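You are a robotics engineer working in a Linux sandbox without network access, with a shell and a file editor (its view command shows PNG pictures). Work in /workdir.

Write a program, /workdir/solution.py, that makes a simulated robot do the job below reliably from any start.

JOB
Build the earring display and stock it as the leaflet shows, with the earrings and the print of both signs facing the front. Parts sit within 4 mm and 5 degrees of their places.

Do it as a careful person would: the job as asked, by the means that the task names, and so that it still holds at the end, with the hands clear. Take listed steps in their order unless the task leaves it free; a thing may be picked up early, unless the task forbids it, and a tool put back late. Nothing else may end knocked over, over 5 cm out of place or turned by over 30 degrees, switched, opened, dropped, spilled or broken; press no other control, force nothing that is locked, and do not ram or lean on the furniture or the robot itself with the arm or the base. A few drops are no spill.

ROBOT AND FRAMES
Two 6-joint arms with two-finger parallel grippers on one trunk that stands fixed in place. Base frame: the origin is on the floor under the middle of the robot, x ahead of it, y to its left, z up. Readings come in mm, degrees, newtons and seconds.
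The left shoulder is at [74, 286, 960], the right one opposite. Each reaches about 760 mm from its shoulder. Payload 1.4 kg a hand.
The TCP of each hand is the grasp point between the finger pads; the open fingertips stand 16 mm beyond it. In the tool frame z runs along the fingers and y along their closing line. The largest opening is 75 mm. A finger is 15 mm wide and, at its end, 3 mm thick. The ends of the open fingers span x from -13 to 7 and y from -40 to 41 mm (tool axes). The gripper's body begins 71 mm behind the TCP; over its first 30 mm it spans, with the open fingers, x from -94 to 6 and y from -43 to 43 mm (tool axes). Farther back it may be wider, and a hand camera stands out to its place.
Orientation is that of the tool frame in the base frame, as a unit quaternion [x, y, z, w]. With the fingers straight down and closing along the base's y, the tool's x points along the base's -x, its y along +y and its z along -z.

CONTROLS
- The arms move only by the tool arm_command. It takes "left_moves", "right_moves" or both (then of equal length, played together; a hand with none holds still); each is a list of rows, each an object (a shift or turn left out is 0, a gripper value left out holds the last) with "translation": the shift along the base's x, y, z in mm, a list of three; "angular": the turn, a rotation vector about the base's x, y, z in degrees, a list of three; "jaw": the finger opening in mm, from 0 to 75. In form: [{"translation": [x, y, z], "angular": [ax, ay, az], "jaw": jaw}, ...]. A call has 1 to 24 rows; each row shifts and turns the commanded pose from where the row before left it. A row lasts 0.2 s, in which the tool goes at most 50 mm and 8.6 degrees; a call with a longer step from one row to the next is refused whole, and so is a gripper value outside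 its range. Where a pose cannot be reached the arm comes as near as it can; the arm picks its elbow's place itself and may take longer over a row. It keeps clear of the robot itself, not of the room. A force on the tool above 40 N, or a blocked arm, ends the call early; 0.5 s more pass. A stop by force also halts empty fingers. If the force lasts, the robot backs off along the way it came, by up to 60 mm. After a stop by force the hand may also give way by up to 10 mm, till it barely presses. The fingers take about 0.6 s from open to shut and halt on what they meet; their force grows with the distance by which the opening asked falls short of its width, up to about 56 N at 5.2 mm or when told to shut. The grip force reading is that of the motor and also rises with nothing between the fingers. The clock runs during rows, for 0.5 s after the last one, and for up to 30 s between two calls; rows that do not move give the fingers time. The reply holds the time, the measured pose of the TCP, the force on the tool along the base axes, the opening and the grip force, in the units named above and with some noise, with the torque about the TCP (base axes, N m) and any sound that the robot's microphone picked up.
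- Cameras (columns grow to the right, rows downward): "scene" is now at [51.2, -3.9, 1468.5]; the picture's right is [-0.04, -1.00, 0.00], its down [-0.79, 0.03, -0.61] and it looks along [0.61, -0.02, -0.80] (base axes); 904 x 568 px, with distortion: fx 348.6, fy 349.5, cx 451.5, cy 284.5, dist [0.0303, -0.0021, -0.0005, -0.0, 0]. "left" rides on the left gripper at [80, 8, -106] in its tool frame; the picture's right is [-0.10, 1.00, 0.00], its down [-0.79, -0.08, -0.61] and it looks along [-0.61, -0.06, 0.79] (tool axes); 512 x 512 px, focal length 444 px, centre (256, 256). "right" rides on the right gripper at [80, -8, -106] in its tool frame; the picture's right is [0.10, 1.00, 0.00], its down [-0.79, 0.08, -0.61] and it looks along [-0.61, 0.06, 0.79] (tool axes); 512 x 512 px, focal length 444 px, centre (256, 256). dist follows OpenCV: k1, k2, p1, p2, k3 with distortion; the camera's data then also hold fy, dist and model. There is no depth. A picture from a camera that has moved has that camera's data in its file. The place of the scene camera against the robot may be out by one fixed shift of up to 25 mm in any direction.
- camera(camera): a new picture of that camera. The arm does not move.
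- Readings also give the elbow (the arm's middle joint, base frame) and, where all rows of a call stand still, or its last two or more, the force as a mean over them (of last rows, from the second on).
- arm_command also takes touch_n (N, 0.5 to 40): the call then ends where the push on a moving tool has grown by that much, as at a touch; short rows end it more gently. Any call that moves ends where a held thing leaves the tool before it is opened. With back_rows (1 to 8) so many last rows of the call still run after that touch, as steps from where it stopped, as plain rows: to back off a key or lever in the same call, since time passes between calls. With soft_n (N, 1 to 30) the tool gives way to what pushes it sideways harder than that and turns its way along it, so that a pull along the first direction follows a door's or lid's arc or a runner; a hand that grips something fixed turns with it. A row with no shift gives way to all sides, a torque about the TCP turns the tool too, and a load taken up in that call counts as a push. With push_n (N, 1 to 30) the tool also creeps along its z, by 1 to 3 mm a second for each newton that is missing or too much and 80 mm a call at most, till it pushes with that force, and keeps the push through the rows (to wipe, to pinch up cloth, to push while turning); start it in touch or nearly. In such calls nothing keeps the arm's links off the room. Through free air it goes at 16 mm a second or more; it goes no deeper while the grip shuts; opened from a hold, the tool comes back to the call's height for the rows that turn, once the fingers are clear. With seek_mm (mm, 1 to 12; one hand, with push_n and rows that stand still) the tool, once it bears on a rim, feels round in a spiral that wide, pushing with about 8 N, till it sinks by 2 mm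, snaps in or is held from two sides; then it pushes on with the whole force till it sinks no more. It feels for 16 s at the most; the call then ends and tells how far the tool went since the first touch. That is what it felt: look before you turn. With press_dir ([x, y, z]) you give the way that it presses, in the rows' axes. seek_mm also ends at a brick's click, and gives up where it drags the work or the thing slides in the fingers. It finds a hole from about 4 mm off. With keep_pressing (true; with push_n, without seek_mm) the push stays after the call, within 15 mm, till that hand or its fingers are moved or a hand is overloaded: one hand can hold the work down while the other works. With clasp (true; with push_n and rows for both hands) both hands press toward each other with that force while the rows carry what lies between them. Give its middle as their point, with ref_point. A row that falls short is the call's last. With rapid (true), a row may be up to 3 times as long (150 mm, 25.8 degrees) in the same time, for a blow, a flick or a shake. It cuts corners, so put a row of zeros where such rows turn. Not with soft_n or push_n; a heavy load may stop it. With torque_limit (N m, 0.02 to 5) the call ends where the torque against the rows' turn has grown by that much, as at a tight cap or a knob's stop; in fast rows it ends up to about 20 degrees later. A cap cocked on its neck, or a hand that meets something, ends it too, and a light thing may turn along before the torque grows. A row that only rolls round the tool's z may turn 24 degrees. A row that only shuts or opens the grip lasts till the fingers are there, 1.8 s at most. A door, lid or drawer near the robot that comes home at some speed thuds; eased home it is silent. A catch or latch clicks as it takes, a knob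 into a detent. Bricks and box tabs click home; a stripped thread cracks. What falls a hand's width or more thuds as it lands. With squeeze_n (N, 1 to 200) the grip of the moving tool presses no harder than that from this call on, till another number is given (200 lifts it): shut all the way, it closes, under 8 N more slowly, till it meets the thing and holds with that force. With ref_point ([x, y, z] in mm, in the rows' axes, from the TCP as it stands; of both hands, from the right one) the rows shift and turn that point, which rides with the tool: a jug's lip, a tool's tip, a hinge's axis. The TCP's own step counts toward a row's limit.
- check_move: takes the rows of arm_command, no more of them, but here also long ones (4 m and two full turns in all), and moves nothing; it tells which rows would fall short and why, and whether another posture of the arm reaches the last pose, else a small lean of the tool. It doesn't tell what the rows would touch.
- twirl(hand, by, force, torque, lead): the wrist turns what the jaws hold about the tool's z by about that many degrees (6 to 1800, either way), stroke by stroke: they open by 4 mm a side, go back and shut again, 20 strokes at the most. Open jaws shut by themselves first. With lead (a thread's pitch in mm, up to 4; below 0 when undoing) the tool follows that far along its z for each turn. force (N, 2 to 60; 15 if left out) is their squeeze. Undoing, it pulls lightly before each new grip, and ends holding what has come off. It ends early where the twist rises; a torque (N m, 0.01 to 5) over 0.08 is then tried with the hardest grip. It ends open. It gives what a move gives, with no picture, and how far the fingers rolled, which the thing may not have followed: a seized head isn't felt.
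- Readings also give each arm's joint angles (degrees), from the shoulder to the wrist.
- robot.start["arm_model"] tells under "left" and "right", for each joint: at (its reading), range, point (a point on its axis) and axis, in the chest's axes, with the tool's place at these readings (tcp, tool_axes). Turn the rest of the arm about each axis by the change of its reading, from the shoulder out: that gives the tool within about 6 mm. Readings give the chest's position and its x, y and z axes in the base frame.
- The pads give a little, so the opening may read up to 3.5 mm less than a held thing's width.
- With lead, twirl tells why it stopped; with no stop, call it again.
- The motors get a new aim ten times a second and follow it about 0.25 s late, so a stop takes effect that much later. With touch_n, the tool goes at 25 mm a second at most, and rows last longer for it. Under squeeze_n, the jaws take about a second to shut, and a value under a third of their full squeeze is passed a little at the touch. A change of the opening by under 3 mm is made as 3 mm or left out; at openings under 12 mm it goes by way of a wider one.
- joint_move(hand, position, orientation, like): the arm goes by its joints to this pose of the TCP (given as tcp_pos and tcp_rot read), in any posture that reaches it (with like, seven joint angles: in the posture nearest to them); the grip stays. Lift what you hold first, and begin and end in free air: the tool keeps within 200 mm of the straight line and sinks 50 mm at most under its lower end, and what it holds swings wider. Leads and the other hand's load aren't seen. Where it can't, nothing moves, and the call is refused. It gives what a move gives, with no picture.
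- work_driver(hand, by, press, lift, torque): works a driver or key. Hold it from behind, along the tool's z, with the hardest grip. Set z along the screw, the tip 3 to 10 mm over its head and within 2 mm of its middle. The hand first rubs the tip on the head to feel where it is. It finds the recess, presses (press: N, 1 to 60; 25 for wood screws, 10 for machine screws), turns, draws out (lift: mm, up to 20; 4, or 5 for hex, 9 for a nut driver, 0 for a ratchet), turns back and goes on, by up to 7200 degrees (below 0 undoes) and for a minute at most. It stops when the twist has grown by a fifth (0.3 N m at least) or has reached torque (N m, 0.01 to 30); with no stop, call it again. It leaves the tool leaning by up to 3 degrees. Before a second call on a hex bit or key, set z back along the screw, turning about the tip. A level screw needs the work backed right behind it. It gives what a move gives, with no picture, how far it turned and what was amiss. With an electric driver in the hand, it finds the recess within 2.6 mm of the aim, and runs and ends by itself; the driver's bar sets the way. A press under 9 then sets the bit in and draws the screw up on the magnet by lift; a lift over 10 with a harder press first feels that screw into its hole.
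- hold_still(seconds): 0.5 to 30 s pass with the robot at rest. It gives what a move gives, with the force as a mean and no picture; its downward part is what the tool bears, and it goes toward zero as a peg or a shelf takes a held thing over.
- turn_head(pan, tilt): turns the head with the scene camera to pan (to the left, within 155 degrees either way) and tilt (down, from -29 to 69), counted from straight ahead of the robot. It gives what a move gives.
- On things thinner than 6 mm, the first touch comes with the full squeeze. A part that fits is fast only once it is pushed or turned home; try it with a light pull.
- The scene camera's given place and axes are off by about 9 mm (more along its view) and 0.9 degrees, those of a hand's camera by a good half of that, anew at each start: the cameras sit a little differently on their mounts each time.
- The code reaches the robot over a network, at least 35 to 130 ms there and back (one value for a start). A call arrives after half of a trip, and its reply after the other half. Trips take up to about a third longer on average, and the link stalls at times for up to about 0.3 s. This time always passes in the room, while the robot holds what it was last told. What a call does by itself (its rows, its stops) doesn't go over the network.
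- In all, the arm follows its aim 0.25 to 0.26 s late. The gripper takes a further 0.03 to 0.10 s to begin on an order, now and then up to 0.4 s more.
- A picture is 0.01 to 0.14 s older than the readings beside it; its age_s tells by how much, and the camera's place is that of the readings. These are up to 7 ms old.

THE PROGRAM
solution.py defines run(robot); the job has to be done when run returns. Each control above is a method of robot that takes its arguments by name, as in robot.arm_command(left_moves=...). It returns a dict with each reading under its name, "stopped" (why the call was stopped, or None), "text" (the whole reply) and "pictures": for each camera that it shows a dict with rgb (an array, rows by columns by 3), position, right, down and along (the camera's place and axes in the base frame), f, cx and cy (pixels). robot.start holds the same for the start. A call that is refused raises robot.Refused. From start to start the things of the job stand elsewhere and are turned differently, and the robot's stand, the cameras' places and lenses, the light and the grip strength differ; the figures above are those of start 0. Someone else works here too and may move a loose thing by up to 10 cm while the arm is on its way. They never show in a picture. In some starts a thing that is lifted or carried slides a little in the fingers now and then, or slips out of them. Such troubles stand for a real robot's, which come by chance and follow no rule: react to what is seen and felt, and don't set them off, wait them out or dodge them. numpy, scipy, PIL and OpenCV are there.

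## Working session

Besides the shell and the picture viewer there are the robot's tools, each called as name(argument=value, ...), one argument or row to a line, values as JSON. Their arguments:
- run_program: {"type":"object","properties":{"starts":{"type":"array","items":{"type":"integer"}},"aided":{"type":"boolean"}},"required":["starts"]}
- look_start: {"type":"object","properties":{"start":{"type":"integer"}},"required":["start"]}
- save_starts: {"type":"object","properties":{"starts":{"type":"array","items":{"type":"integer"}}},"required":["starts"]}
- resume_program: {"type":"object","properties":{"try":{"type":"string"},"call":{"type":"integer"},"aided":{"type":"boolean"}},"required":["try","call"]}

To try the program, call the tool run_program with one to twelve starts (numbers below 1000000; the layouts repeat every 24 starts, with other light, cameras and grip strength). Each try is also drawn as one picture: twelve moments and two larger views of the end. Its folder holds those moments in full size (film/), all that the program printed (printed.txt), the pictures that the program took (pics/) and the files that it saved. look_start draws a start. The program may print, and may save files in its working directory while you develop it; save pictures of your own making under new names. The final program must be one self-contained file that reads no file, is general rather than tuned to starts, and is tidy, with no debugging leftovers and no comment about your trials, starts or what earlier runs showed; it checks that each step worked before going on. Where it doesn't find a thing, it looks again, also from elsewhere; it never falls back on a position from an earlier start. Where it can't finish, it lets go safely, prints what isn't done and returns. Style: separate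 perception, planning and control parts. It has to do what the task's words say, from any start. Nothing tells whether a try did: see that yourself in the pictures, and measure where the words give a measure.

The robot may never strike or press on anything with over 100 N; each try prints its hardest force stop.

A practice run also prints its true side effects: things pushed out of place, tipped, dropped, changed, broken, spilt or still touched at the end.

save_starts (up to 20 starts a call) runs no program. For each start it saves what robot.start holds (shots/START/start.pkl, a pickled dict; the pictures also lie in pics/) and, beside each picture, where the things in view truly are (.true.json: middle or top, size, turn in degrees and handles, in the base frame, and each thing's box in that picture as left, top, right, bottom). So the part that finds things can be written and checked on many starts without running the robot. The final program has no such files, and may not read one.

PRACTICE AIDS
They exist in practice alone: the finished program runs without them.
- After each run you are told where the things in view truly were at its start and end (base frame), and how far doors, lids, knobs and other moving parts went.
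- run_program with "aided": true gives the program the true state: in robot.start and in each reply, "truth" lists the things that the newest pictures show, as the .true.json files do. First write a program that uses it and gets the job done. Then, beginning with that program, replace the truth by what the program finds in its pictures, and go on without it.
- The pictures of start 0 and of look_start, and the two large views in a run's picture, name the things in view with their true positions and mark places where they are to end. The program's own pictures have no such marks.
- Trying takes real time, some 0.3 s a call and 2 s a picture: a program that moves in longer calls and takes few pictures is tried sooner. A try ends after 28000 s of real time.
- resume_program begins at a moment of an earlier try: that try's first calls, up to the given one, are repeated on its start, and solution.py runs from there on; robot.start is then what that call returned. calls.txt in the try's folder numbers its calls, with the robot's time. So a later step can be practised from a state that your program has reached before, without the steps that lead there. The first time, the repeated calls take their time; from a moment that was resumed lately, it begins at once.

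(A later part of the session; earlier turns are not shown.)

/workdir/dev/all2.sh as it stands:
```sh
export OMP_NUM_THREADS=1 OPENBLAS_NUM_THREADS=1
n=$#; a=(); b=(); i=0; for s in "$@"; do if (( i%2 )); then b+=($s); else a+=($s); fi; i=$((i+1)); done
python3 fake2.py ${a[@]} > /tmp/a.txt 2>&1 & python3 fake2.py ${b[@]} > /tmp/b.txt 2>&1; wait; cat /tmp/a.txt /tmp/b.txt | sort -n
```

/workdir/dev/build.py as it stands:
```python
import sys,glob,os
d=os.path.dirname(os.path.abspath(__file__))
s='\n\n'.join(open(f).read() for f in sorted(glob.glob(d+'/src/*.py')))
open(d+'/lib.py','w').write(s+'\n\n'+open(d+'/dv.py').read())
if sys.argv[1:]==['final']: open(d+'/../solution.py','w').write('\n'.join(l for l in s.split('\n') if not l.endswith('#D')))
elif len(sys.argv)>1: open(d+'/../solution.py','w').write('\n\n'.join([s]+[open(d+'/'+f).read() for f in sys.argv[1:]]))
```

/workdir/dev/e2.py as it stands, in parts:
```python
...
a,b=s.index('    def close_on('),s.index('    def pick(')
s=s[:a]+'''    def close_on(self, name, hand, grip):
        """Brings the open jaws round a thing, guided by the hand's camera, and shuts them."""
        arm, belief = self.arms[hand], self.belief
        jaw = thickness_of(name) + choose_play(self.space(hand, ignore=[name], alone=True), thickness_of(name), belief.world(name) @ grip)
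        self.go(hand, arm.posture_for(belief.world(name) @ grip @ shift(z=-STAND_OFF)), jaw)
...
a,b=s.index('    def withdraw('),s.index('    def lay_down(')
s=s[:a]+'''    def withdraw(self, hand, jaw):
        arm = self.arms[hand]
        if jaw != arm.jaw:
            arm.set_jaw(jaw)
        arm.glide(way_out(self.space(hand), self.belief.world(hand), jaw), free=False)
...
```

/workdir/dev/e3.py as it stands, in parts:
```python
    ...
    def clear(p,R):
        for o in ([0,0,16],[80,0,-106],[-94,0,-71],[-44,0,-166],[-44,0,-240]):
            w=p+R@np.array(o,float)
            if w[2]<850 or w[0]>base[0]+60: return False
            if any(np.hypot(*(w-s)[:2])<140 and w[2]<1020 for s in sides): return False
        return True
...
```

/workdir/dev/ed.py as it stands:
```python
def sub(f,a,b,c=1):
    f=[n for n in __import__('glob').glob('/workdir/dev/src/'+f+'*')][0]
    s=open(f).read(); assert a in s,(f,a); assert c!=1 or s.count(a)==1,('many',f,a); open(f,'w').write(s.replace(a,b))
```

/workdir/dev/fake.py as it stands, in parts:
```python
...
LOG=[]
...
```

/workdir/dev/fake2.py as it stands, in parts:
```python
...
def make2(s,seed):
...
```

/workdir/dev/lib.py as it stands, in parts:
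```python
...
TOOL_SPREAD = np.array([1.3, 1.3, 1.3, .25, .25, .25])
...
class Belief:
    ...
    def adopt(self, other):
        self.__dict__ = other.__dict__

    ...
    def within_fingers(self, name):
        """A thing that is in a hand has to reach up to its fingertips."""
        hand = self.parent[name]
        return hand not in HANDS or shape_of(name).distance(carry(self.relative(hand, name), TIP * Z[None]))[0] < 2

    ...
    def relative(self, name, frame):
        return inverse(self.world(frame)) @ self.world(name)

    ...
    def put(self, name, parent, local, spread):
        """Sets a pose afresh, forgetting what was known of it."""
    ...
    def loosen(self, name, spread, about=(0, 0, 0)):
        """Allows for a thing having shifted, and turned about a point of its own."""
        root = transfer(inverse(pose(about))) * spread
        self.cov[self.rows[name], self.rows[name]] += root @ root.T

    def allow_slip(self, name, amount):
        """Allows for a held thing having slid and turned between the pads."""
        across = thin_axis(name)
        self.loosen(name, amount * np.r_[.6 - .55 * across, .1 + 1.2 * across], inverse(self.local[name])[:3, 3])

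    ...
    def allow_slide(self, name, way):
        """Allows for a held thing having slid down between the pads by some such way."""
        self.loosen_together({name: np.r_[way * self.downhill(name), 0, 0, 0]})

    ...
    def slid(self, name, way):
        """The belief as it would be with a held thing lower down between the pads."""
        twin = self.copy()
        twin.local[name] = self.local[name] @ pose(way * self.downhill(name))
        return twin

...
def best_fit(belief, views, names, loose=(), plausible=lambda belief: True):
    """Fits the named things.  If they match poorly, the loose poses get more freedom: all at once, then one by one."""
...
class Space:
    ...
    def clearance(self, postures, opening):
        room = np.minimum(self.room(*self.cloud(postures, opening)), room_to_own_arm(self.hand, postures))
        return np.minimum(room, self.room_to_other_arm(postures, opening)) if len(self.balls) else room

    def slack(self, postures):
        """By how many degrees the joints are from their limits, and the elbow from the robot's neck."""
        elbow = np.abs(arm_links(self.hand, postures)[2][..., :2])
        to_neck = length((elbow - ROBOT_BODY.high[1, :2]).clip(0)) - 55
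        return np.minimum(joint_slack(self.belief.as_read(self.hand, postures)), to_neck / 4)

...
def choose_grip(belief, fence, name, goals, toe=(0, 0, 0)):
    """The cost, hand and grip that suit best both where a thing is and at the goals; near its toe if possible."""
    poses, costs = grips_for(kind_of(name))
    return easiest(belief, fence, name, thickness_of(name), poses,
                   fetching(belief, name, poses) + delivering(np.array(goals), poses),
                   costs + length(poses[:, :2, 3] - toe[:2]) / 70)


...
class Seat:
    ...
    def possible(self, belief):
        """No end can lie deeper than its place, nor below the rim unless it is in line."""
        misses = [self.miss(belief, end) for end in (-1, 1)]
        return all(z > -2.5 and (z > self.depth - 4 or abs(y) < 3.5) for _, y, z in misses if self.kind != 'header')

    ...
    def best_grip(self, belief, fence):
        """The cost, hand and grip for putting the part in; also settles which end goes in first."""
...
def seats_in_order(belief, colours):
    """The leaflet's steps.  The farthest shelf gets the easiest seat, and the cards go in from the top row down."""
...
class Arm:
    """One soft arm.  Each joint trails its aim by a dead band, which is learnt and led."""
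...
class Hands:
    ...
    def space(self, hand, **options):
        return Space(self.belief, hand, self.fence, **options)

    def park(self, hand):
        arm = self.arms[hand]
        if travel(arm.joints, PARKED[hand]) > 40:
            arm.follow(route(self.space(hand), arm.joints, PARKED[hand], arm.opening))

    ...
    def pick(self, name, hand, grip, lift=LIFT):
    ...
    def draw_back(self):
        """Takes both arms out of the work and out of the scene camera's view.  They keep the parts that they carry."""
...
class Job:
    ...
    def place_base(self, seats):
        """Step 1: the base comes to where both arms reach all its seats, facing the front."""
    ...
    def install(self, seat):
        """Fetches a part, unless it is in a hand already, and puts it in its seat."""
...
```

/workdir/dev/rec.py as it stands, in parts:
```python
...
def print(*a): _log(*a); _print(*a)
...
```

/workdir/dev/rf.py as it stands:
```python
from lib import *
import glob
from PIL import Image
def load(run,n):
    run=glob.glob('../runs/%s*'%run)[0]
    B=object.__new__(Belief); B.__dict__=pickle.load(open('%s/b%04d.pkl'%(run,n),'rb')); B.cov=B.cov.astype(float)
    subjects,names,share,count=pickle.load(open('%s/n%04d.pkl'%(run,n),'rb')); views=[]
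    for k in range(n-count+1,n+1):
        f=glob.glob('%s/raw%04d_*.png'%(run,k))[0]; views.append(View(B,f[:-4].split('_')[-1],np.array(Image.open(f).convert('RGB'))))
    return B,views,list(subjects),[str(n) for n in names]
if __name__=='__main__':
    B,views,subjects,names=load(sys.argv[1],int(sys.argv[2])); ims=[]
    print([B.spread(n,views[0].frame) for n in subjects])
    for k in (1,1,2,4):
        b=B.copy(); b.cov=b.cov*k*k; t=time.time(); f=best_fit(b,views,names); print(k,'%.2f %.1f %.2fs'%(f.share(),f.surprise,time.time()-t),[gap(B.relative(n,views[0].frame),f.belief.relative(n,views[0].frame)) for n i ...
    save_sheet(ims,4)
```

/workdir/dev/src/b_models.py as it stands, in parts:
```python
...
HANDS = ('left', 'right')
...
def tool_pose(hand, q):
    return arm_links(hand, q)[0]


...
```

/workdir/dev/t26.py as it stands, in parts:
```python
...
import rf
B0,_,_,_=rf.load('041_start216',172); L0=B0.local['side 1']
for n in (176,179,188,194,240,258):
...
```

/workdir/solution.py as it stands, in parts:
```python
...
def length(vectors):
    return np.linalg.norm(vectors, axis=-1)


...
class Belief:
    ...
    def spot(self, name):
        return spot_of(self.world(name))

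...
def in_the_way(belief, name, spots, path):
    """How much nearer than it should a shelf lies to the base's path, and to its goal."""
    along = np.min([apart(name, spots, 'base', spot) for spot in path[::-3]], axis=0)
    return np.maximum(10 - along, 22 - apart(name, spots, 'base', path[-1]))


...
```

```bash
cd /workdir/dev; cat fake.py; cat bn.py | head -30
```

```text
# kinematic dry run of the planning on the stored layouts
from lay import *
import lib
class FakeBench:
    def __init__(s,B,e,r):
        P=np.vstack([carry(B.world(n),grid(*shape_of(n).bounds.T)) for n in B.things()]); (_,right,_),(back,left,_)=P.min(0),P.max(0)
        s.b=Bench(e,back,max(left+25,r+965),right,740,np.zeros(MAP_SHAPE,bool)|(np.arange(700)<(700-r-985)/2)); 
class FakeRobot:
    def __init__(s): s.start=None
def make(s):
    B,e,r=belief_of(s); B.local['base']=shift(*eval(os.environ.get('DX','0,0')))@B.local['base']; rig=object.__new__(Rig); rig.belief=B; rig.robot=FakeRobot(); rig.grip_force={h:50. for h in HANDS}; rig.tool_reading={}
    for h in HANDS:
        B.offset[h]=RANDOM.normal(0,1,6)*JOINT_OFFSET_SPREAD*.8; B.read[h]=B.as_read(h,PARKED[h]); rig.tool_reading[h]=np.eye(4)
        B.put(h+' arm',None,np.eye(4),JOINT_OFFSET_SPREAD/5); B.put(h+' camera',h,MOUNT[h],MOUNT_SPREAD/10)
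    rig.arms={h:Arm(rig,h) for h in HANDS}
    job=object.__new__(Job); job.rig=rig; job.belief=B; job.hands=Hands(rig); job.sliding=Sliding(job.hands); job.bench=FakeBench(B,e,r).b; job.hands.fence=job.bench.fence; job.drawn=False; job.rest_home=None
    return job
LOG=[]
def put_joints(a,q):
    sl=joint_slack(a.belief.as_read(a.hand,np.array(q))).min(); a.belief.read[a.hand]=a.belief.as_read(a.hand,q[-1]); a.belief.read[a.hand]+=q[-1]-a.joints
    if sl<0: LOG.append('LIMIT%s%.0f'%(a.hand[0],sl))
Arm.move=lambda a,q,free=True:put_joints(a,q)
Arm.bear=lambda a,t,l,p:put_joints(a,a.posture_for(np.array(t)))
Arm.relax=lambda a:None
def set_jaw(a,j,squeeze=200): a.jaw=j; a.belief.opening[a.hand]=j if j else {31.:26.5}.get(a.opening,0)
def grips(H,h,n): H.arms[h].jaw=0; H.belief.opening[h]=thickness_of(n); return True
Hands.grips=grips
Arm.set_jaw=set_jaw
def look(H,cams,*subjects,**k):
    B=H.belief; names=list(dict.fromkeys(n for s in subjects for n in steady_family(B,s)))
    for h in cams:
        B2,c=foresee(B,h,B.true_joints(h),names); B.cov=B2.cov
        if c<15: LOG.append('fewdots%d'%c)
    return True
Hands.look=look; Hands.truth=lambda *a:''
def say(H,*a):
    if a[0] in('INSTALL','STAND','DRAW'): LOG.append('%s%s:%s%.0f'%(a[0][0] if a[0][0]!='I' else '',a[1][:2],a[2][0],a[3]))
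    if a[0] in('RIM','PUSH'): LOG.append('%s%s%d'%(a[0],a[1][0],a[2]))
    if a[0] in('PARK','STAGE'): LOG.append(a[0])
    if a[0]=='WORKPLACE': LOG.append(str(a[2].round().astype(int)))
Hands.say=say; lib.card_lean=lambda *a:6.; Rig.wait=lambda *a:0; Arm.creep=lambda a,w:a.glide(pose(w)@a.belief.world(a.hand))
def catch(F,end,attempt): F.arm.glide(F.tool_for(F.seat.approach(7))); F.arm.glide(F.tool_for(np.eye(4)))
Fitting.catch=catch
for s in [int(a) for a in sys.argv[1:]]:
    LOG.clear(); t=time.time(); job=make(s); B=job.belief; col=dict(zip(CARDS,'teal white pink teal pink white'.split()))
    try:
        job.place_base(seats_in_order(B,col))
        job.seats=seats_in_order(B,col)
        for seat in job.seats: job.install(seat)
        job.return_rest(); job.leaning_cards()
        for c in CARDS: B.local[c]=upright(B,c,6)
        for c in CARDS: job.stand_up(c)
        for h in HANDS: job.hands.park(h)
    except Setback as e: LOG.append('FAIL '+str(e)); pickle.dump((B.__dict__,job.bench),open('/tmp/fail%d.pkl'%s,'wb'))
    print(s,' '.join(LOG),'t%.0f'%(time.time()-t),flush=True)
from lib import *
import rf,glob
from PIL import Image
def survey_of(run,n_b,n_scene):
    run_dir=glob.glob('../runs/%s*'%run)[0]
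    B=object.__new__(Belief); B.__dict__=pickle.load(open('%s/b%04d.pkl'%(run_dir,n_b),'rb')); B.cov=B.cov.astype(float)
    log=pickle.load(open(run_dir+'/log.pkl','rb'))
    r=[x for x in log if x[0]==n_scene][0][3]; p=dict(r['pictures']['scene']); p['rgb']=np.array(Image.open('%s/raw%04d_scene.png'%(run_dir,n_scene)).convert('RGB'))
    return B,Survey(B,p)
def draw_bench(B,S,bench,path=None,spots=(),name='shelf 1'):
    im=(np.exp(S.from_above(0))-15).clip(0,255).astype(np.uint8).copy()
    im[bench.free<1]=(255,0,0)
    def poly(n,sp,c):
        pts=map_cells(carry(flat(sp),shape_of(n).footprint())); cv2.polylines(im,[cv2.convexHull(pts[:,::-1].astype(np.int32))],True,c,1)
    for n in B.things():
        if B.parent[n]=='table': poly(n,B.spot(n),(0,255,0))
    if path is not None:
        for sp in path[::-6]: poly('base',sp,(0,0,255))
    for sp in spots: poly(name,sp,(255,255,0))
    for y in (bench.left,bench.right): cv2.line(im,(int((700-y)/2),0),(int((700-y)/2),349),(255,0,255),1)
    cv2.line(im,(0,int((900-bench.front)/2)),(699,int((900-bench.front)/2)),(255,0,255),1)
    return im
if __name__=='__main__':
    B,S=survey_of('038_start25',21,4); bench=S.bench(); print(bench.front,bench.left,bench.right)
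    path=slide_path(B,bench,np.array([415.,-55,-90]))
    Image.fromarray(cv2.resize(draw_bench(B,S,bench,path),None,fx=2,fy=2)).save('bench25.png')
```

```bash
cd /workdir/dev; cat > t27.py <<'E'
import sys
from fake2 import *
import rf
B0,_,_,_=rf.load('041_start216',172); L0=B0.local['side 1']
job,col,g=make2(0,0)
B,views,subjects,names=rf.load('041_start216',176)
B.put('side 1','left',L0,np.zeros(6)); B.loosen('left',2.5*TOOL_SPREAD); G=B.slid('side 1',50); G.allow_slip('side 1',4); G.allow_slide('side 1',5)
job.belief.adopt(best_fit(G,views,names,[*HANDS,*subjects]).belief); B=job.belief; job.rig.arms['left'].jaw=0
seats=seats_in_order(B,col); seat=seats[1]; seat.end=1; job.hands.filled=[seats[0]]
print(seat.name,'possible',seat.possible(B),B.relative('side 1','base')[:3,3])
old=Arm.move
def move(a,q,free=True):
    sp=job.hands.space(a.hand); print(a.hand,len(q),tool_pose(a.hand,q[-1])[:3,3].round(),'min room %.0f end %.0f'%(sp.clearance(np.array(q),a.opening).min(),sp.clearance(np.array(q),a.opening)[-1]),'slack %.0f'%sp.slack(np.array(q)).min()); old(a,q,free)
Arm.move=move
job.hands.draw_back(); print('drawn back'); job.install(seat); print(LOG,B.relative('side 1','base')[:3,3])
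Arm.move=old
for s in range(24):
    LOG.clear(); job,col,g=make2(s,0); B=job.belief
    try:
        job.place_base(seats_in_order(B,col)); job.seats=seats_in_order(B,col)
        for seat in job.seats[:2]:
            cost,hand,grip=seat.best_grip(B,job.hands.fence); job.hands.pick(seat.name,hand,grip)
            way=max(w for w in (0,20,30,40,50) if B.slid(seat.name,w+8).within_fingers(seat.name)); LOG.append('slide%d'%way)
            job.hands.park(hand); B.adopt(B.slid(seat.name,way)); job.install(seat)
    except Setback as e: LOG.append('FAIL '+str(e))
    print(s,' '.join(LOG),flush=True)
E
OMP_NUM_THREADS=2 timeout 560 python3 t27.py
```

```text
side 1 possible False [-121.64   14.46    4.03]
left 9 [440.  80. 904.] min room -2 end 14 slack 30
left 30 [ 200.  480. 1002.] min room 23 end 23 slack 9
right 23 [ 232. -369. 1010.] min room 31 end 34 slack 18
drawn back
left 26 [446.  56. 918.] min room 23 end 23 slack 5
right 12 [366. -97. 896.] min room 35 end 35 slack 19Traceback (most recent call last):
  File "/workdir/dev/t27.py", line 15, in <module>
    job.hands.draw_back(); print('drawn back'); job.install(seat); print(LOG,B.relative('side 1','base')[:3,3])
                                                ~~~~~~~~~~~^^^^^^
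  File "/workdir/dev/lib.py", line 2885, in install
    Fitting(hands, belief.parent[seat.name], seat).run()
    ~~~~~~~~~~~~~~~~~~~~~~~~~~~~~~~~~~~~~~~~~~~~~~~~~~^^
  File "/workdir/dev/lib.py", line 2372, in run
    self.inspect(sway=.3, slides=(0, 6, 12, -8))
    ~~~~~~~~~~~~^^^^^^^^^^^^^^^^^^^^^^^^^^^^^^^^
  File "/workdir/dev/lib.py", line 2335, in inspect
    if seat.kind == 'side' and self.hands.match < .5 and self.seek_lower(prior):
                                                         ~~~~~~~~~~~~~~~^^^^^^^
  File "/workdir/dev/lib.py", line 2344, in seek_lower
    prior.put(seat.name, self.hand, hands.first_hold[seat.name], np.zeros(6))
                                    ~~~~~~~~~~~~~~~~^^^^^^^^^^^
KeyError: 'side 1'
```

```bash
cd /workdir/dev; sed -i 's/^    B=H.belief; names=list(dict.fromkeys/    H.match=1; B=H.belief; names=list(dict.fromkeys/' fake.py; OMP_NUM_THREADS=2 timeout 570 python3 t27.py
```

```text
side 1 possible False [-121.64   14.46    4.03]
left 9 [440.  80. 904.] min room -2 end 14 slack 30
left 30 [ 200.  480. 1002.] min room 23 end 23 slack 9
right 23 [ 232. -369. 1010.] min room 31 end 34 slack 18
drawn back
left 26 [446.  56. 918.] min room 23 end 23 slack 5
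right 12 [366. -97. 896.] min room 35 end 35 slack 19
left 3 [446.  56. 900.] min room 5 end 5 slack 31
left 6 [437.  56. 875.] min room -10 end -9 slack 30
left 7 [410.  55. 892.] min room 6 end 19 slack 30
[] [-85.01  17.02   7.99]
0 [415 -25 -99] PARK RIMr32 slide0 slide50
1 [430 -55 -87] PARK RIMr32 slide50 slide50
2 [430  35 267] PARK RIMl33 RIMl40 slide50 slide50
3 [415 -55 270] PARK PARK RIMr34 RIMl30 RIMr23 slide50 slide50
4 [385 -55 -93] PARK RIMr25 slide50 slide50
5 [385  50 270] PARK PARK RIMl57 slide50 slide50
6 [385 -40 -90] PARK RIMr26 slide50 slide50
7 [385 -55 -90] PARK RIMr44 slide50 slide50
8 [415  50 -90] PARK PARK RIMl28 slide50 slide0
9 [430  35 -96] PARK RIMl27 slide50 slide50
10 [370  80 -90] PARK RIMl26 slide50 slide50
11 [385 -25 -96] PARK RIMr32 slide50 slide50
12 [385  95 267] PARK RIMl23 RIMl32 slide50 slide50
13 [370 -40 -93] PARK PARK RIMr17 slide50 slide50
14 [400 -10 -93] PARK RIMr29 slide50 slide50
15 [385 -25 -96] PARK PARK RIMr22 slide50 slide50
16 [400  50 -93] PARK PARK RIMl38 RIMl25 slide50 slide50
17 [445 -40 -90] PARK RIMl9 RIMl35 slide0 slide0
18 [385 -10 -93] PARK RIMl24 slide50 slide50
19 [385 -40 -96] PARK RIMl22 slide50 slide50
20 [370 -85 -90] PARK RIMr20 slide50 slide50
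```

```bash
cd /workdir/dev; cat src/a_geometry.py src/f_workplace.py src/i_sliding.py
```

```text
"""Builds the earring display and stocks it as the leaflet shows.

Lengths are in mm and angles in degrees.  A pose is a 4 x 4 matrix; a small change of a pose
is six numbers (shift, rotation vector) in the pose's own axes.
"""
import contextlib
import functools
import itertools

import cv2
import numpy as np
from scipy.spatial.distance import cdist
from scipy.spatial.transform import Rotation

X, Y, Z = np.eye(3)
RAD = np.pi / 180
RANDOM = np.random.default_rng(0)


class Setback(Exception):
    """A step did not work out; it may be tried again."""


class NoWay(Setback):
    """No free way was found for an arm."""


class Blocked(Setback):
    """An arm has stopped because it lagged too far behind its aim."""


class Slipped(Setback):
    """A thing has slid in the fingers, or out of them."""


# ======================================================================================
# Geometry
# ======================================================================================

def pose(place=(0, 0, 0), axes=None):
    T = np.eye(4)
    T[:3, 3] = place
    if axes is not None:
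        T[:3, :3] = axes
    return T


def shift(x=0, y=0, z=0):
    return pose((x, y, z))


def turn(axis, angle):
    return nudge(np.r_[0, 0, 0, np.multiply(axis, angle)])


def nudge(change):
    return pose(change[:3], Rotation.from_rotvec(change[3:], degrees=True).as_matrix())


def turn_about(point, axis, angle):
    return pose(point) @ turn(axis, angle) @ pose(-np.asarray(point))


def inverse(T):
    return np.linalg.inv(T)


def gap(A, B):
    """The change that takes pose A to pose B."""
    D = inverse(A) @ B
    return np.r_[D[:3, 3], Rotation.from_matrix(D[:3, :3]).as_rotvec(degrees=True)]


def between(A, B, steps):
    """Poses on the straight way from A to B, without A itself."""
    return np.array([A @ nudge(gap(A, B) * k / steps) for k in range(1, steps + 1)])


def carry(T, points):
    """Points taken through a pose, or through each of many poses."""
    if T.ndim == 2:
        return points @ T[:3, :3].T + T[:3, 3]
    return points @ np.swapaxes(T[..., :3, :3], -1, -2) + T[..., None, :3, 3]


def transfer(T):
    """Turns a small change of some pose P into the same change, told in the pose P @ T."""
    M = np.zeros((6, 6))
    M[:3, :3] = M[3:, 3:] = T[:3, :3].T
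    M[:3, 3:] = T[:3, :3].T @ np.cross(np.eye(3), T[:3, 3]).T * RAD
    return M


def flat(spots, z=0):
    """The pose of a thing that lies flat, for one or many spots (x, y, yaw)."""
    x, y, yaw = np.moveaxis(np.asarray(spots, float), -1, 0)
    T = np.tile(shift(z=z), x.shape + (1, 1))
    cos, sin = np.cos(yaw * RAD), np.sin(yaw * RAD)
    T[..., 0, 0], T[..., 0, 1], T[..., 0, 3], T[..., 1, 0], T[..., 1, 1], T[..., 1, 3] = cos, -sin, x, sin, cos, y
    return T


def spot_of(T):
    return np.array([T[0, 3], T[1, 3], np.degrees(np.arctan2(T[1, 0], T[0, 0]))])


def wrap(angle, period=360):
    return (angle + period / 2) % period - period / 2


def length(vectors):
    return np.linalg.norm(vectors, axis=-1)


def grid(*spans):
    return np.array(list(itertools.product(*spans)), float)


def dots(a, b, pitch):
    return np.linspace(a, b, int(np.ceil(length(np.subtract(b, a)) / pitch)) + 1)
# ======================================================================================
# Planning: bringing the work within reach
# ======================================================================================
# The base, and the signs at the back of the card rest, may come beyond the reach of an upright hand.

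FACING = -90.
GYRATION = 130.
STRIDE = np.array([1, 1, GYRATION * RAD])
SIGN_REACH = 480.
PULL_LEAD = 50.
RIM_FROM, RIM_TO, RIM_BITE = SIDE_X + 3.5, 115., 10.


def overhang(bench, name, spots):
    return bench.beyond_front(carry(flat(spots), shape_of(name).footprint())).max(-1)


def nearer_hand(belief, name):
    return min(HANDS, key=lambda hand: length(belief.world(name)[:3, 3] - ROOT[hand]))


def handle_of_rest(belief):
    """The part by which the card rest is drawn near: the card nearest to its middle."""
    cards = [name for name in CARDS if belief.parent[name] == 'card rest']
    return min(cards, key=lambda name: length(belief.local[name][:2, 3]), default='header')


def drawn_spots(belief):
    return np.array([spot_of(belief.world('card rest') @ shift(y=-pull)) for pull in range(0, 166, 15)])


def choose_drawn_spot(belief, bench, seat):
    """How far to draw the card rest toward the robot for a part at its back to go into its seat."""
    spots = drawn_spots(belief)
    cost = np.arange(len(spots)) / 8 + ((overhang(bench, 'card rest', spots) - 45).clip(0) / 22) ** 2
    cost += (20 - apart('card rest', spots, 'base', belief.spot('base'))).clip(0) ** 2 / 8
    grip = np.array([min(seat.best_grip(belief.moved('card rest', spot), bench.fence)[0], 40 + off)
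                     for spot, off in zip(spots, length(spots - likely_drawn_spot(belief)) / 10)])
    # The pull may end a little short.
    return spots[(cost + .7 * grip + .3 * np.r_[grip[0], grip[:-1]]).argmin()]


def likely_drawn_spot(belief):
    spots, root = drawn_spots(belief), ROOT[nearer_hand(belief, 'card rest')]
    headers = (flat(spots) @ belief.local['header'])[:, :2, 3]
    return spots[np.abs(length(headers - root[:2]) - SIGN_REACH).argmin()]


def choose_workplace(belief, bench, seats):
    """The spot for the base at which every seat is well within the reach of the hand that fetches its part."""
    near = likely_drawn_spot(belief)
    spots = grid(np.arange(355, 481, 15), np.arange(-160, 161, 15), FACING + np.arange(-12, 13, 3))
    gaps = np.min([apart('base', spots, 'card rest', belief.spot('card rest')), apart('base', spots, 'card rest', near),
                   apart('base', spots, 'side rest', belief.spot('side rest')) - 25], axis=0)
    over = overhang(bench, 'base', spots)
    able = (gaps > 18) & (gaps < 130) & (over < 65)
    if not able.any():
        raise Setback('the table has no room for the base within reach')
    spots, cost = spots[able], ((over + 8).clip(0) / 16)[able] ** 1.5 + ((30 - gaps).clip(0) / 6)[able] ** 2
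    plan, stocker = belief.moved('base', spots[cost.argmin()]), nearer_hand(belief, 'card rest')
    for seat in seats:
        if seat.name == handle_of_rest(belief):
            plan = plan.moved('card rest', near)
        hand = stocker if plan.parent[seat.name] == 'card rest' else OTHER[stocker]
        cost = cost + seat_costs(plan, bench.fence, hand, seat, spots)
        plan.put(seat.name, seat.parent, inverse(plan.world(seat.parent)) @ seat.placed(plan), np.zeros(6))
    return spots[cost.argmin()]


def seat_costs(belief, fence, hand, seat, spots):
    """How awkward it is for a hand to fill a seat, for each of many spots of the base."""
    def space_of(name):
        strangers = set(belief.things()) - set(belief.family(name))
        return Space(belief, hand, fence, ignore=strangers | {seat.name}, alone=True)

    (grips, costs), thickness = grips_for(seat.kind), thickness_of(seat.name)
    if seat.kind != 'shelf':
        costs = awkwardness(space_of(seat.name), thickness, fetching(belief, seat.name, grips), costs / 3)
    display, best = space_of('base'), np.full(len(spots), {'card': 9., 'shelf': 30.}.get(seat.kind, 60.))
    for seat.end in (-1, 1):
        stages = delivering(seat.goals(belief), grips)
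        room = np.min([display.room(*hand_cloud(tools, thickness + play)) for tools, play in stages], axis=0)
        able = np.flatnonzero(np.isfinite(costs) & (room > 4))
        tools = inverse(belief.world('base')) @ np.array([tools[able] for tools, _ in stages])
        slack = display.reach(belief.on_table(spots)[:, None, None] @ tools).min(1)
        best = np.minimum(best, (costs[able] + 40 / (slack - 1).clip(2) + (3 - slack).clip(0)).min(1, initial=99))
    return best


def slide_path(belief, bench, goal):
    """Spots that take the base to its goal, clear of the rests and of most shelves, turning near the robot."""
    start = belief.spot('base')
    swing = wrap(goal[2] - start[2])
    best = None
    for swing in [swing] + [swing - 360 * np.sign(swing)] * int(abs(swing) > 150):
        end = np.r_[goal[:2], start[2] + swing]
        vias, scatter = np.linspace(start, end, 4)[1:3], np.array([50, 50, 10 + abs(swing) / 3])
        for _ in range(6):
            trials = vias + np.r_[np.zeros((1, 2, 3)), RANDOM.normal(0, 1, (120, 2, 3)) * scatter]
            keys = [np.tile(start, (len(trials), 1)), trials[:, 0], trials[:, 1], np.tile(end, (len(trials), 1))]
            paths = np.concatenate([np.linspace(a, b, 12, axis=1)[:, 1:] for a, b in zip(keys, keys[1:])], 1)
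            steps = np.diff(paths, axis=1, prepend=keys[0][:, None]) * STRIDE
            bother = 1 + ((overhang(bench, 'base', paths) - 30).clip(0) / 15) ** 2
            cost = (np.abs(steps[..., 2]) * (paths[..., 0] - 490).clip(0) / 40).sum(1)
            for name in belief.neighbours('base'):
                room = apart('base', paths, name, belief.spot(name))
                if kind_of(name) == 'shelf':
                    cost += 12 * (15 - room.min(1)).clip(0, 20)
                else:
                    bother += ((20 - room).clip(0) / 6) ** 2
            cost += (length(steps) * bother).sum(1)
            vias, scatter = trials[cost.argmin()], scatter * .6
        if best is None or cost.min() < best[0]:
            best = cost.min(), [start, *vias, end]
    return path_through(*best[1])


def path_through(*spots):
    keys = np.array(spots) * STRIDE
    return np.vstack([keys[0]] + [dots(a, b, 8)[1:] for a, b in zip(keys, keys[1:])]) / STRIDE


def stride(spot, goals):
    """The slide from a spot to others, with the turn told as the way that a thing's rim goes."""
    way = goals - spot
    way[..., 2] = wrap(way[..., 2])
    return way * STRIDE


def in_the_way(belief, name, spots, path):
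    """How much nearer than it should a shelf lies to the base's path, and to its goal."""
    along = np.min([apart(name, spots, 'base', spot) for spot in path[::-3]], axis=0)
    return np.maximum(10 - along, 22 - apart(name, spots, 'base', path[-1]))


def parking_spots(belief, bench, name, path):
    """Spots on the bare table where a shelf is out of the base's way and easy to pick up again, the best first."""
    yaws = FACING + np.array([0, -15, 15, -30, 30, 70, 90, 110])
    spots = grid(np.arange(300, 661, 5), np.arange(-500, 560, 15), yaws)
    room = bench.room(carry(flat(spots), shape_of(name).footprint(25))).min(-1)
    spots, room = spots[room > 0], room[room > 0]
    room = np.minimum(room + 4, 4 - in_the_way(belief, name, spots, path))
    for other in belief.neighbours(name):
        if other != 'base':
            room = np.minimum(room, apart(name, spots, other, belief.spot(other)) - 8)
    turned = np.abs(wrap(spots[:, 2] - belief.spot(name)[2], 180))
    reach = np.min([((length(spots[:, :2] - ROOT[hand][:2]) - 400).clip(0) / 60) ** 2
                    + 2 * (hand == nearer_hand(belief, 'card rest')) for hand in HANDS], axis=0)
    spots = spots[room > 4][(25 / room.clip(1, 25) + turned / 60 + reach)[room > 4].argsort()]
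    return spots[np.unique(np.geomspace(1, len(spots), 40).astype(int)) - 1] if len(spots) else spots


def rim_grips(lean):
    """Tool poses, in the base's axes, with one finger in a long slot and the other one outside; they lean outward."""
    cases = grid((-1, 1), (-52, -26, 0, 26, 52), range(-45, 46, 9), (1, -1))
    grips = np.array([pinch(np.array([way * (RIM_FROM + RIM_TO) / 2, SIDE_Y + along, 20 - RIM_BITE]), tilt, X, flip)
                      for way, along, tilt, flip in cases])
    points, radii = hand_cloud(grips, RIM_TO - RIM_FROM)
    sunk = (points[..., 2] - radii < 23) & (np.abs(points[..., 0]) - radii < RIM_TO - 5)
    in_slot = (np.abs(points[..., 1] - SIDE_Y) < 66) & (np.abs(points[..., 0]) - radii > RIM_FROM - 6.2)
    fits = (in_slot | ~sunk).all(1) & ((points[..., 2] - radii).min(1) > 18 - RIM_BITE - 2)
    return np.array([shift(z=lean / 7) @ turn_about(np.array([way * RIM_FROM, 0, 20 - RIM_BITE]), Y, way * lean) @ grip
                     for way, grip in zip(cases[fits, 0], grips[fits])])


def pushers():
    """Tool poses, in the card rest's axes, with the back of a finger at the middle of its front face."""
    point = np.array([0, -SHAPES['card rest'].size[1] / 2 - 4.5, 7])
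    return np.array([pinch(point, tilt, Y, flip) for tilt in range(-24, 25, 8) for flip in (1, -1)])


def choose_hold(belief, fence, name, holds, opening, path, least_slack=12):
    """The hand and hold that can take a thing farthest along its path, and how many spots far."""
    choices = []
    for hand in HANDS:
        space = Space(belief, hand, fence, ignore=[name], alone=True)
        # The motors' aim runs ahead of a hand that pulls, and it too has to keep clear of the robot.
        space.solids.append((ROBOT_BODY, shift(x=-PULL_LEAD * (path[-1, 0] < path[0, 0]))))
        tools = belief.on_table(path)[:, None] @ holds
        postures = joints_for(hand, tools)
        slack = np.minimum.accumulate(np.minimum(space.slack(postures), space.reach(shift(z=35) @ tools)), axis=0)
        counts = (slack > least_slack).sum(0)
        last = counts - 1, np.arange(len(holds))
        comfort = np.minimum(slack[last], 25) / 8 + np.minimum(room_to_body(hand, postures[last], opening), 130) / 25
        for k in np.argsort(-counts - comfort)[:60]:
            if counts[k] > 1:
                free = np.minimum.accumulate(space.clearance(postures[:counts[k]:2, k], opening)) > 7
                count = min(counts[k], 2 * free.sum())
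                choices.append((count + comfort[k], hand, holds[k], count))
    choices = [choice for choice in choices if choice[3] > 1]
    if not choices:
        raise NoWay(f'no hold on the {name} is in reach')
    return max(choices, key=lambda choice: choice[0])[1:]


def choose_rim_grip(belief, fence, path):
    """The hand, grip and count of spots for a pull on the base, and the squeeze.

    A far base gets a short first pull by a leaning hand, which would tip it if it squeezed hard.
    """
    for lean, least_slack in ((0, 12), (7, 8), (13, 3)):
        with contextlib.suppress(NoWay):
            hold = choose_hold(belief, fence, 'base', rim_grips(lean), 40, path[:9 if lean else None], least_slack)
            return *hold, 20 if lean else 200
    raise NoWay('the base is out of reach')
# ======================================================================================
# Control: sliding the base and the card rest over the table
# ======================================================================================

RIM_JAW = 31.
FRICTION = {'base': 17., 'card rest': 5.}
CLIMB = {'base': 4.5, 'card rest': 8.}


class Hauling:
    """Slides a thing that a hand has hold of, piece by piece, leading the arm by the friction that it learns."""

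    def __init__(self, hands, hand, name, pusher=None):
        """A hand that only pushes is not held down by the thing; 'pusher' is the pose in which it is to stay."""
        self.hands, self.belief, self.hand, self.arm, self.name = hands, hands.belief, hand, hands.arms[hand], name
        self.hold, self.friction, self.chunk, self.sink = self.belief.relative(hand, name), FRICTION[name], 5, None
        self.width = self.arm.opening
        if pusher is not None:
            self.hold, self.friction, self.chunk, self.sink, self.width = pusher, 3., 3, 1.5, -1

    def along(self, path, allowed=7):
        belief, name = self.belief, self.name
        passed, stalls = 0, 0
        for _ in range(len(path) // self.chunk + 8):
            off = length(stride(belief.spot(name), path[passed:passed + 2 * self.chunk]))
            passed += off.argmin()
            if off.min() > 35 or stalls > 1:
                break
            if passed == len(path) - 1 and off[-1] < allowed:
                return
            before = belief.spot(name)
            self.slide_to(path[min(passed + self.chunk, len(path) - 1)])
            stalls += length(stride(before, belief.spot(name))) < 3
        if length(stride(belief.spot(name), path[-1])) > 3 * allowed:
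            raise Slipped(f'the {name} does not follow the hand')

    def slide_to(self, goal):
        belief, name, hand = self.belief, self.name, self.hand
        start = belief.spot(name)
        way = stride(start, goal)
        heading = way / length(way)
        shares = np.r_[0, 0, np.linspace(0, 1, int(length(way) / 5) + 2)[1:], 1, 1]
        efforts = np.r_[.5, np.ones(len(shares) - 2), 0]
        load = self.friction * np.r_[heading[:2], 0, 0, 0, 1.2 * GYRATION * heading[2]]
        with contextlib.suppress(Blocked, Slipped):
            tools = belief.on_table(start + np.outer(shares, way / STRIDE)) @ shift(z=-(self.sink or 0)) @ self.hold
            self.arm.bear(tools, np.outer(efforts, load), belief.world(name)[:3, 3])
        self.arm.relax()
        slip = self.locate()
        lag = stride(belief.spot(name), goal)
        self.hands.say('   slide', way, 'lag', lag, 'F', float(self.friction), 'slip', slip, self.arm.opening) #D
        if length(slip) > 15 or slip[2] > CLIMB[name]:
            raise Slipped(f'the {name} has slipped in the hand')
        self.hold = shift(*slip[:2]) @ self.hold
        if self.sink is not None:
            self.sink = np.clip(self.sink + .6 * slip[2], 0, 6)
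        self.friction = np.clip(self.friction + .25 * lag @ heading, 3, 23)

    def locate(self):
        """Finds the thing at the hand, and tells how far the fingertips have slipped on it.

        So near a view, from an arm that has been under load, says nothing sure about the arm itself.
        """
        belief, name, hand = self.belief, self.name, self.hand

        def slip(guess):
            return carry(guess.relative(hand, name), TIP * Z) - carry(self.hold, TIP * Z)

        belief.put(name, 'table', flat(spot_of(belief.world(hand) @ inverse(self.hold))), lying(3, 2))
        if self.arm.opening < self.width / 2:
            raise Setback(f'the {name} has slipped out of the hand')
        before = belief.copy()
        belief.loosen(name, lying(2, 1))
        if not self.hands.look([hand], name, plausible=lambda guess: slip(guess)[2] > -6):
            raise Setback(f'the {name} is not at the hand')
        slipped, seen = slip(belief), belief.relative(name, hand)
        belief.adopt(before)
        belief.local[name] = flat(spot_of(belief.world(hand) @ seen))
        return slipped


class Sliding:
    """Brings the base and the card rest to where the arms can work at them."""

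    def __init__(self, hands):
        self.hands, self.belief = hands, hands.belief

    def move_base(self, path):
        hands, belief = self.hands, self.belief
        for _ in range(10):
            off = length(stride(belief.spot('base'), path))
            if off[-1] < 21:
                return
            if off.min() > 30:
                break
            path = path[min(off.argmin(), len(path) - 3):]
            hand, grip, count, squeeze = choose_rim_grip(belief, hands.fence, path)
            hands.say('RIM', hand, count, len(path), grip[:3, 3], grip[:3, 2], squeeze) #D
            hands.park(OTHER[hand])
            self.pinch_rim(hand, grip, squeeze)
            try:
                with contextlib.suppress(Slipped):
                    Hauling(hands, hand, 'base').along(path[:count])
            finally:
                hands.withdraw(hand, RIM_JAW)
        raise Setback('the base does not get to its place')

    def pinch_rim(self, hand, grip, squeeze):
        """Sinks one finger into a long slot of the base and shuts the jaws on the rim beside it."""
        hands, belief, arm = self.hands, self.belief, self.hands.arms[hand]

        def tool(height, aside=0):
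            return shift(z=height) @ belief.world('base') @ grip @ shift(y=aside)

        hands.go(hand, arm.posture_for(tool(40)), RIM_JAW)
        belief.loosen('base', lying(2, .8))
        drift = 0
        for _ in range(5):
            for height in (22, RIM_BITE + 4):
                if not hands.look([hand], 'base'):
                    raise Setback('the base is not where it was')
                arm.glide(tool(height))
            arm.settle(tool(height), tool(height) @ shift(z=TIP), np.array([2, .7, 1.5, 1.5, 1.5, 1]), 4)
            arm.glide(tool(-2, -drift), 3, free=False)
            hands.look([hand], 'base')
            drift = np.clip(drift + .8 * gap(grip, belief.relative(hand, 'base'))[1], -4, 4)
            hands.say('   rim', gap(grip, belief.relative(hand, 'base'))) #D
            if belief.relative(hand, 'base')[2, 3] < grip[2, 3] + 3:
                arm.set_jaw(0, squeeze)
                if abs(arm.opening - (RIM_TO - RIM_FROM)) < 3.5:
                    return
                arm.set_jaw(RIM_JAW)
            arm.glide(tool(22), free=False)
        raise Setback('the finger does not find the slot of the base')

    def draw_rest(self, goal):
        """Draws the card rest near by one of its cards."""
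        hands, belief = self.hands, self.belief
        card = handle_of_rest(belief)
        cost, hand, grip = choose_grip(belief, hands.fence, card, [belief.on_table(goal) @ belief.local[card]])
        hands.say('DRAW', card, hand, cost, grip[:3, 3], grip[:3, 2]) #D
        if not np.isfinite(cost):
            raise Setback('no grip on the card rest is in reach')
        hands.park(OTHER[hand])
        hands.close_on(card, hand, grip)
        try:
            Hauling(hands, hand, 'card rest').along(path_through(belief.spot('card rest'), goal), 8)
        finally:
            hands.withdraw(hand, thickness_of(card) + JAW_PLAY)

    def push_rest(self, goal):
        """Pushes the card rest back by its front face."""
        hands, belief = self.hands, self.belief
        path = path_through(belief.spot('card rest'), goal)
        hand, hold, count = choose_hold(belief, hands.fence, 'card rest', pushers(), 0, path)
        hands.say('PUSH', hand, count, len(path), hold[:3, 3], hold[:3, 2]) #D
        arm = hands.arms[hand]
        hands.go(hand, arm.posture_for(belief.world('card rest') @ shift(0, -12, 30) @ hold), 0)
        belief.loosen('card rest', lying(2, .8))
        for away in (10, 4, -1):
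            if not hands.look([hand], 'card rest'):
                raise Setback('the card rest is not where it was')
            arm.glide(belief.world('card rest') @ shift(y=-away) @ hold, free=away > 0)
        with contextlib.suppress(Slipped):
            Hauling(hands, hand, 'card rest', hold).along(path[:count], 12)
        arm.glide(shift(z=30) @ belief.world(hand) @ shift(z=-15), free=False)
```

```bash
cd /workdir/dev; cp -r src src_042; python3 build.py final; cd ..; python3 -m py_compile solution.py && echo compiles; wc solution.py; grep -n "#D\|\.say\|\.note\|tag_of\|truth\|pickle\|open(" solution.py; awk 'length>120{print FILENAME": "FNR": "length}' solution.py; python3 -m pyflakes solution.py 2>&1 | head; python3 - <<'E'
import ast,re,collections
s=open('/workdir/solution.py').read(); t=ast.parse(s)
names=collections.Counter(re.findall(r'[A-Za-z_]\w*',s))
for n in ast.walk(t):
    if isinstance(n,(ast.FunctionDef,ast.ClassDef)) and names[n.name]<2: print('unused def',n.name)
for n in t.body:
    if isinstance(n,ast.Assign):
        for x in ast.walk(n.targets[0]):
            if isinstance(x,ast.Name) and names[x.id]<2: print('unused const',x.id)
# unused locals / attributes
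for f in ast.walk(t):
    if isinstance(f,ast.FunctionDef):
        st={x.id for x in ast.walk(f) if isinstance(x,ast.Name) and isinstance(x.ctx,ast.Store)}|{a.arg for a in f.args.args}
        ld={x.id for x in ast.walk(f) if isinstance(x,ast.Name) and isinstance(x.ctx,ast.Load)}
        if st-ld-{'_','self'}: print('unused local',f.name,st-ld-{'_','self'})
st={x.attr for x in ast.walk(t) if isinstance(x,ast.Attribute) and isinstance(x.ctx,ast.Store)}; ld={x.attr for x in ast.walk(t) if isinstance(x,ast.Attribute) and isinstance(x.ctx,ast.Load)}
print('unused attrs',st-ld)
E
grep -n "^\s*#" solution.py | grep -v "====" | cut -c1-170; rm -rf __pycache__
```

```text
compiles
  2938  16760 142951 solution.py
python3.13: No module named pyflakes
unused local in_the_way {'belief'}
unused local slide_to {'hand'}
unused attrs {'spots', 'trust'}
37:# Geometry
124:# Model of the robot
126:# Joints: heading, shoulder, elbow, wrist pitch, wrist yaw, roll.
238:# A finger in tool axes, y counted outward from its pad: rows of (z, x from, x to, thickness).
287:# Models of the parts
289:# A part's origin is the middle of its underside; x runs to the viewer's right, y to the back.
393:# Slots as (x, y, width, depth).
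408:# How the parts come: name, rest, and place in that rest.
416:# The leaflet's cards, left and right, from the bottom shelf up.
449:# Perception: what is believed about the robot and the things
468:# How much each kind of part moves in its seat when the display is touched.
670:# Perception: fitting the models' edges to a picture
810:    # The camera's tone curve draws an edge toward its dark side.
830:    # A dot is a good one to pair if its neighbours on the same edge see picture edges at the same offsets.
877:                # An edge that shows only here and there is more likely chance.
889:            # A hand's own camera sees what it holds edge-on, and cannot outvote the other one.
968:# Perception: surveying the table with the scene camera
1167:        # The light drops most at the lower rim of the table's front edge.
1199:# Planning: clearance, routes, viewpoints and grips
1494:# Planning: where each part belongs and how it goes in
1638:# Planning: bringing the work within reach
1640:# The base, and the signs at the back of the card rest, may come beyond the reach of an upright hand.
1675:    # The pull may end a little short.
1813:        # The motors' aim runs ahead of a hand that pulls, and it too has to keep clear of the robot.
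1845:# Control: the arms
1956:        # An outstretched arm swings its heavy links a long way for a short move, and overshoots if that goes fast.
2010:            # The tool's place is read more finely than the joints.
2053:# Control: looking, picking and fitting
2426:            # The end that is in would jam if it lay much lower than this one.
2457:        # If that has failed before, the corner is pushed on until it is seen at the slot's end.
2568:# Control: sliding the base and the card rest over the table
2731:# The job
2833:                    # The pictures taken for the pick correct the belief; the spot keeps its place by the nearest thing.
```

```bash
cd /workdir/dev; cat > /tmp/e.py <<'E'
from ed import sub
sub('f_w','def in_the_way(belief, name, spots, path):','def in_the_way(name, spots, path):')
sub('f_w','in_the_way(belief, name, spots, path))','in_the_way(name, spots, path))')
sub('j_j','in_the_way(belief, name, belief.spot(name), path)','in_the_way(name, belief.spot(name), path)')
sub('i_s','''        belief, name, hand = self.belief, self.name, self.hand
        start = belief''','''        belief, name = self.belief, self.name
        start = belief''')
sub('d_v','''        self.belief, self.spots, self.trust, self.surprise = trial, spots, trust, length(state)
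''','''        self.belief, self.surprise = trial, length(state)
        self.spots, self.trust = spots, trust #D
''')
E
PYTHONPATH=. python3 /tmp/e.py; grep -n "in_the_way" src/*; python3 build.py final; rm -rf src_042; cp -r src src_042; cp ../solution.py final_042.py; bash all2.sh 0:1 17:2 2:11 9:3
```

```text
src/f_workplace.py:130:def in_the_way(name, spots, path):
src/f_workplace.py:142:    room = np.minimum(room + 4, 4 - in_the_way(name, spots, path))
src/j_job.py:93:            hinders = raised(belief, name) or in_the_way(name, belief.spot(name), path) > 0
0:1 [430 -70 -90] PARK RIMr30 si:l6 si:l4 sh:l4 sh:l5 sh:l7 ca:r4 ca:r4 ca:r3 ca:r4 ca:r3 Dca:r1 ca:r2 pr:r3 he:r7 PUSHr15 Sca:r2 Sca:r2 Sca:r2 Sca:r2 Sca:r2 Sca:r2 t92
2:11 moved shelf 2 [50. 27.] [430  35 -93] PARK RIMl43 RIMr23 RIMl15 si:l3 si:l3 sh:l7 sh:l4 sh:l6 ca:r7 ca:r6 ca:r4 Dca:r1 ca:r7 ca:r3 ca:r3 pr:r3 he:r8 PUSHr13 Sca:l2 Sca:r2 Sca:r2 Sca:r2 Sca:l2 Sca:l2 t78
9:3 [445  20 -96] PARK RIMl27 si:l3 si:l3 sh:l4 sh:l5 sh:l8 ca:r5 ca:r6 ca:r6 Dca:r1 STAGE ca:r3 ca:l4 ca:r3 ca:r4 pr:r3 he:r8 PUSHr18 Sca:l2 Sca:r2 Sca:r2 Sca:r2 Sca:l2 Sca:l2 t78
17:2 [445 -25 -96] PARK RIMl9 RIMl32 RIMl7 si:l7 si:l5 sh:l4 sh:l5 sh:l7 ca:r5 ca:r5 ca:r4 Dca:r1 STAGE ca:r3 ca:l4 ca:r2 ca:r3 pr:r3 he:r9 PUSHr17 Sca:l2 Sca:r2 Sca:r2 Sca:r2 Sca:l2 Sca:l2 t93
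```

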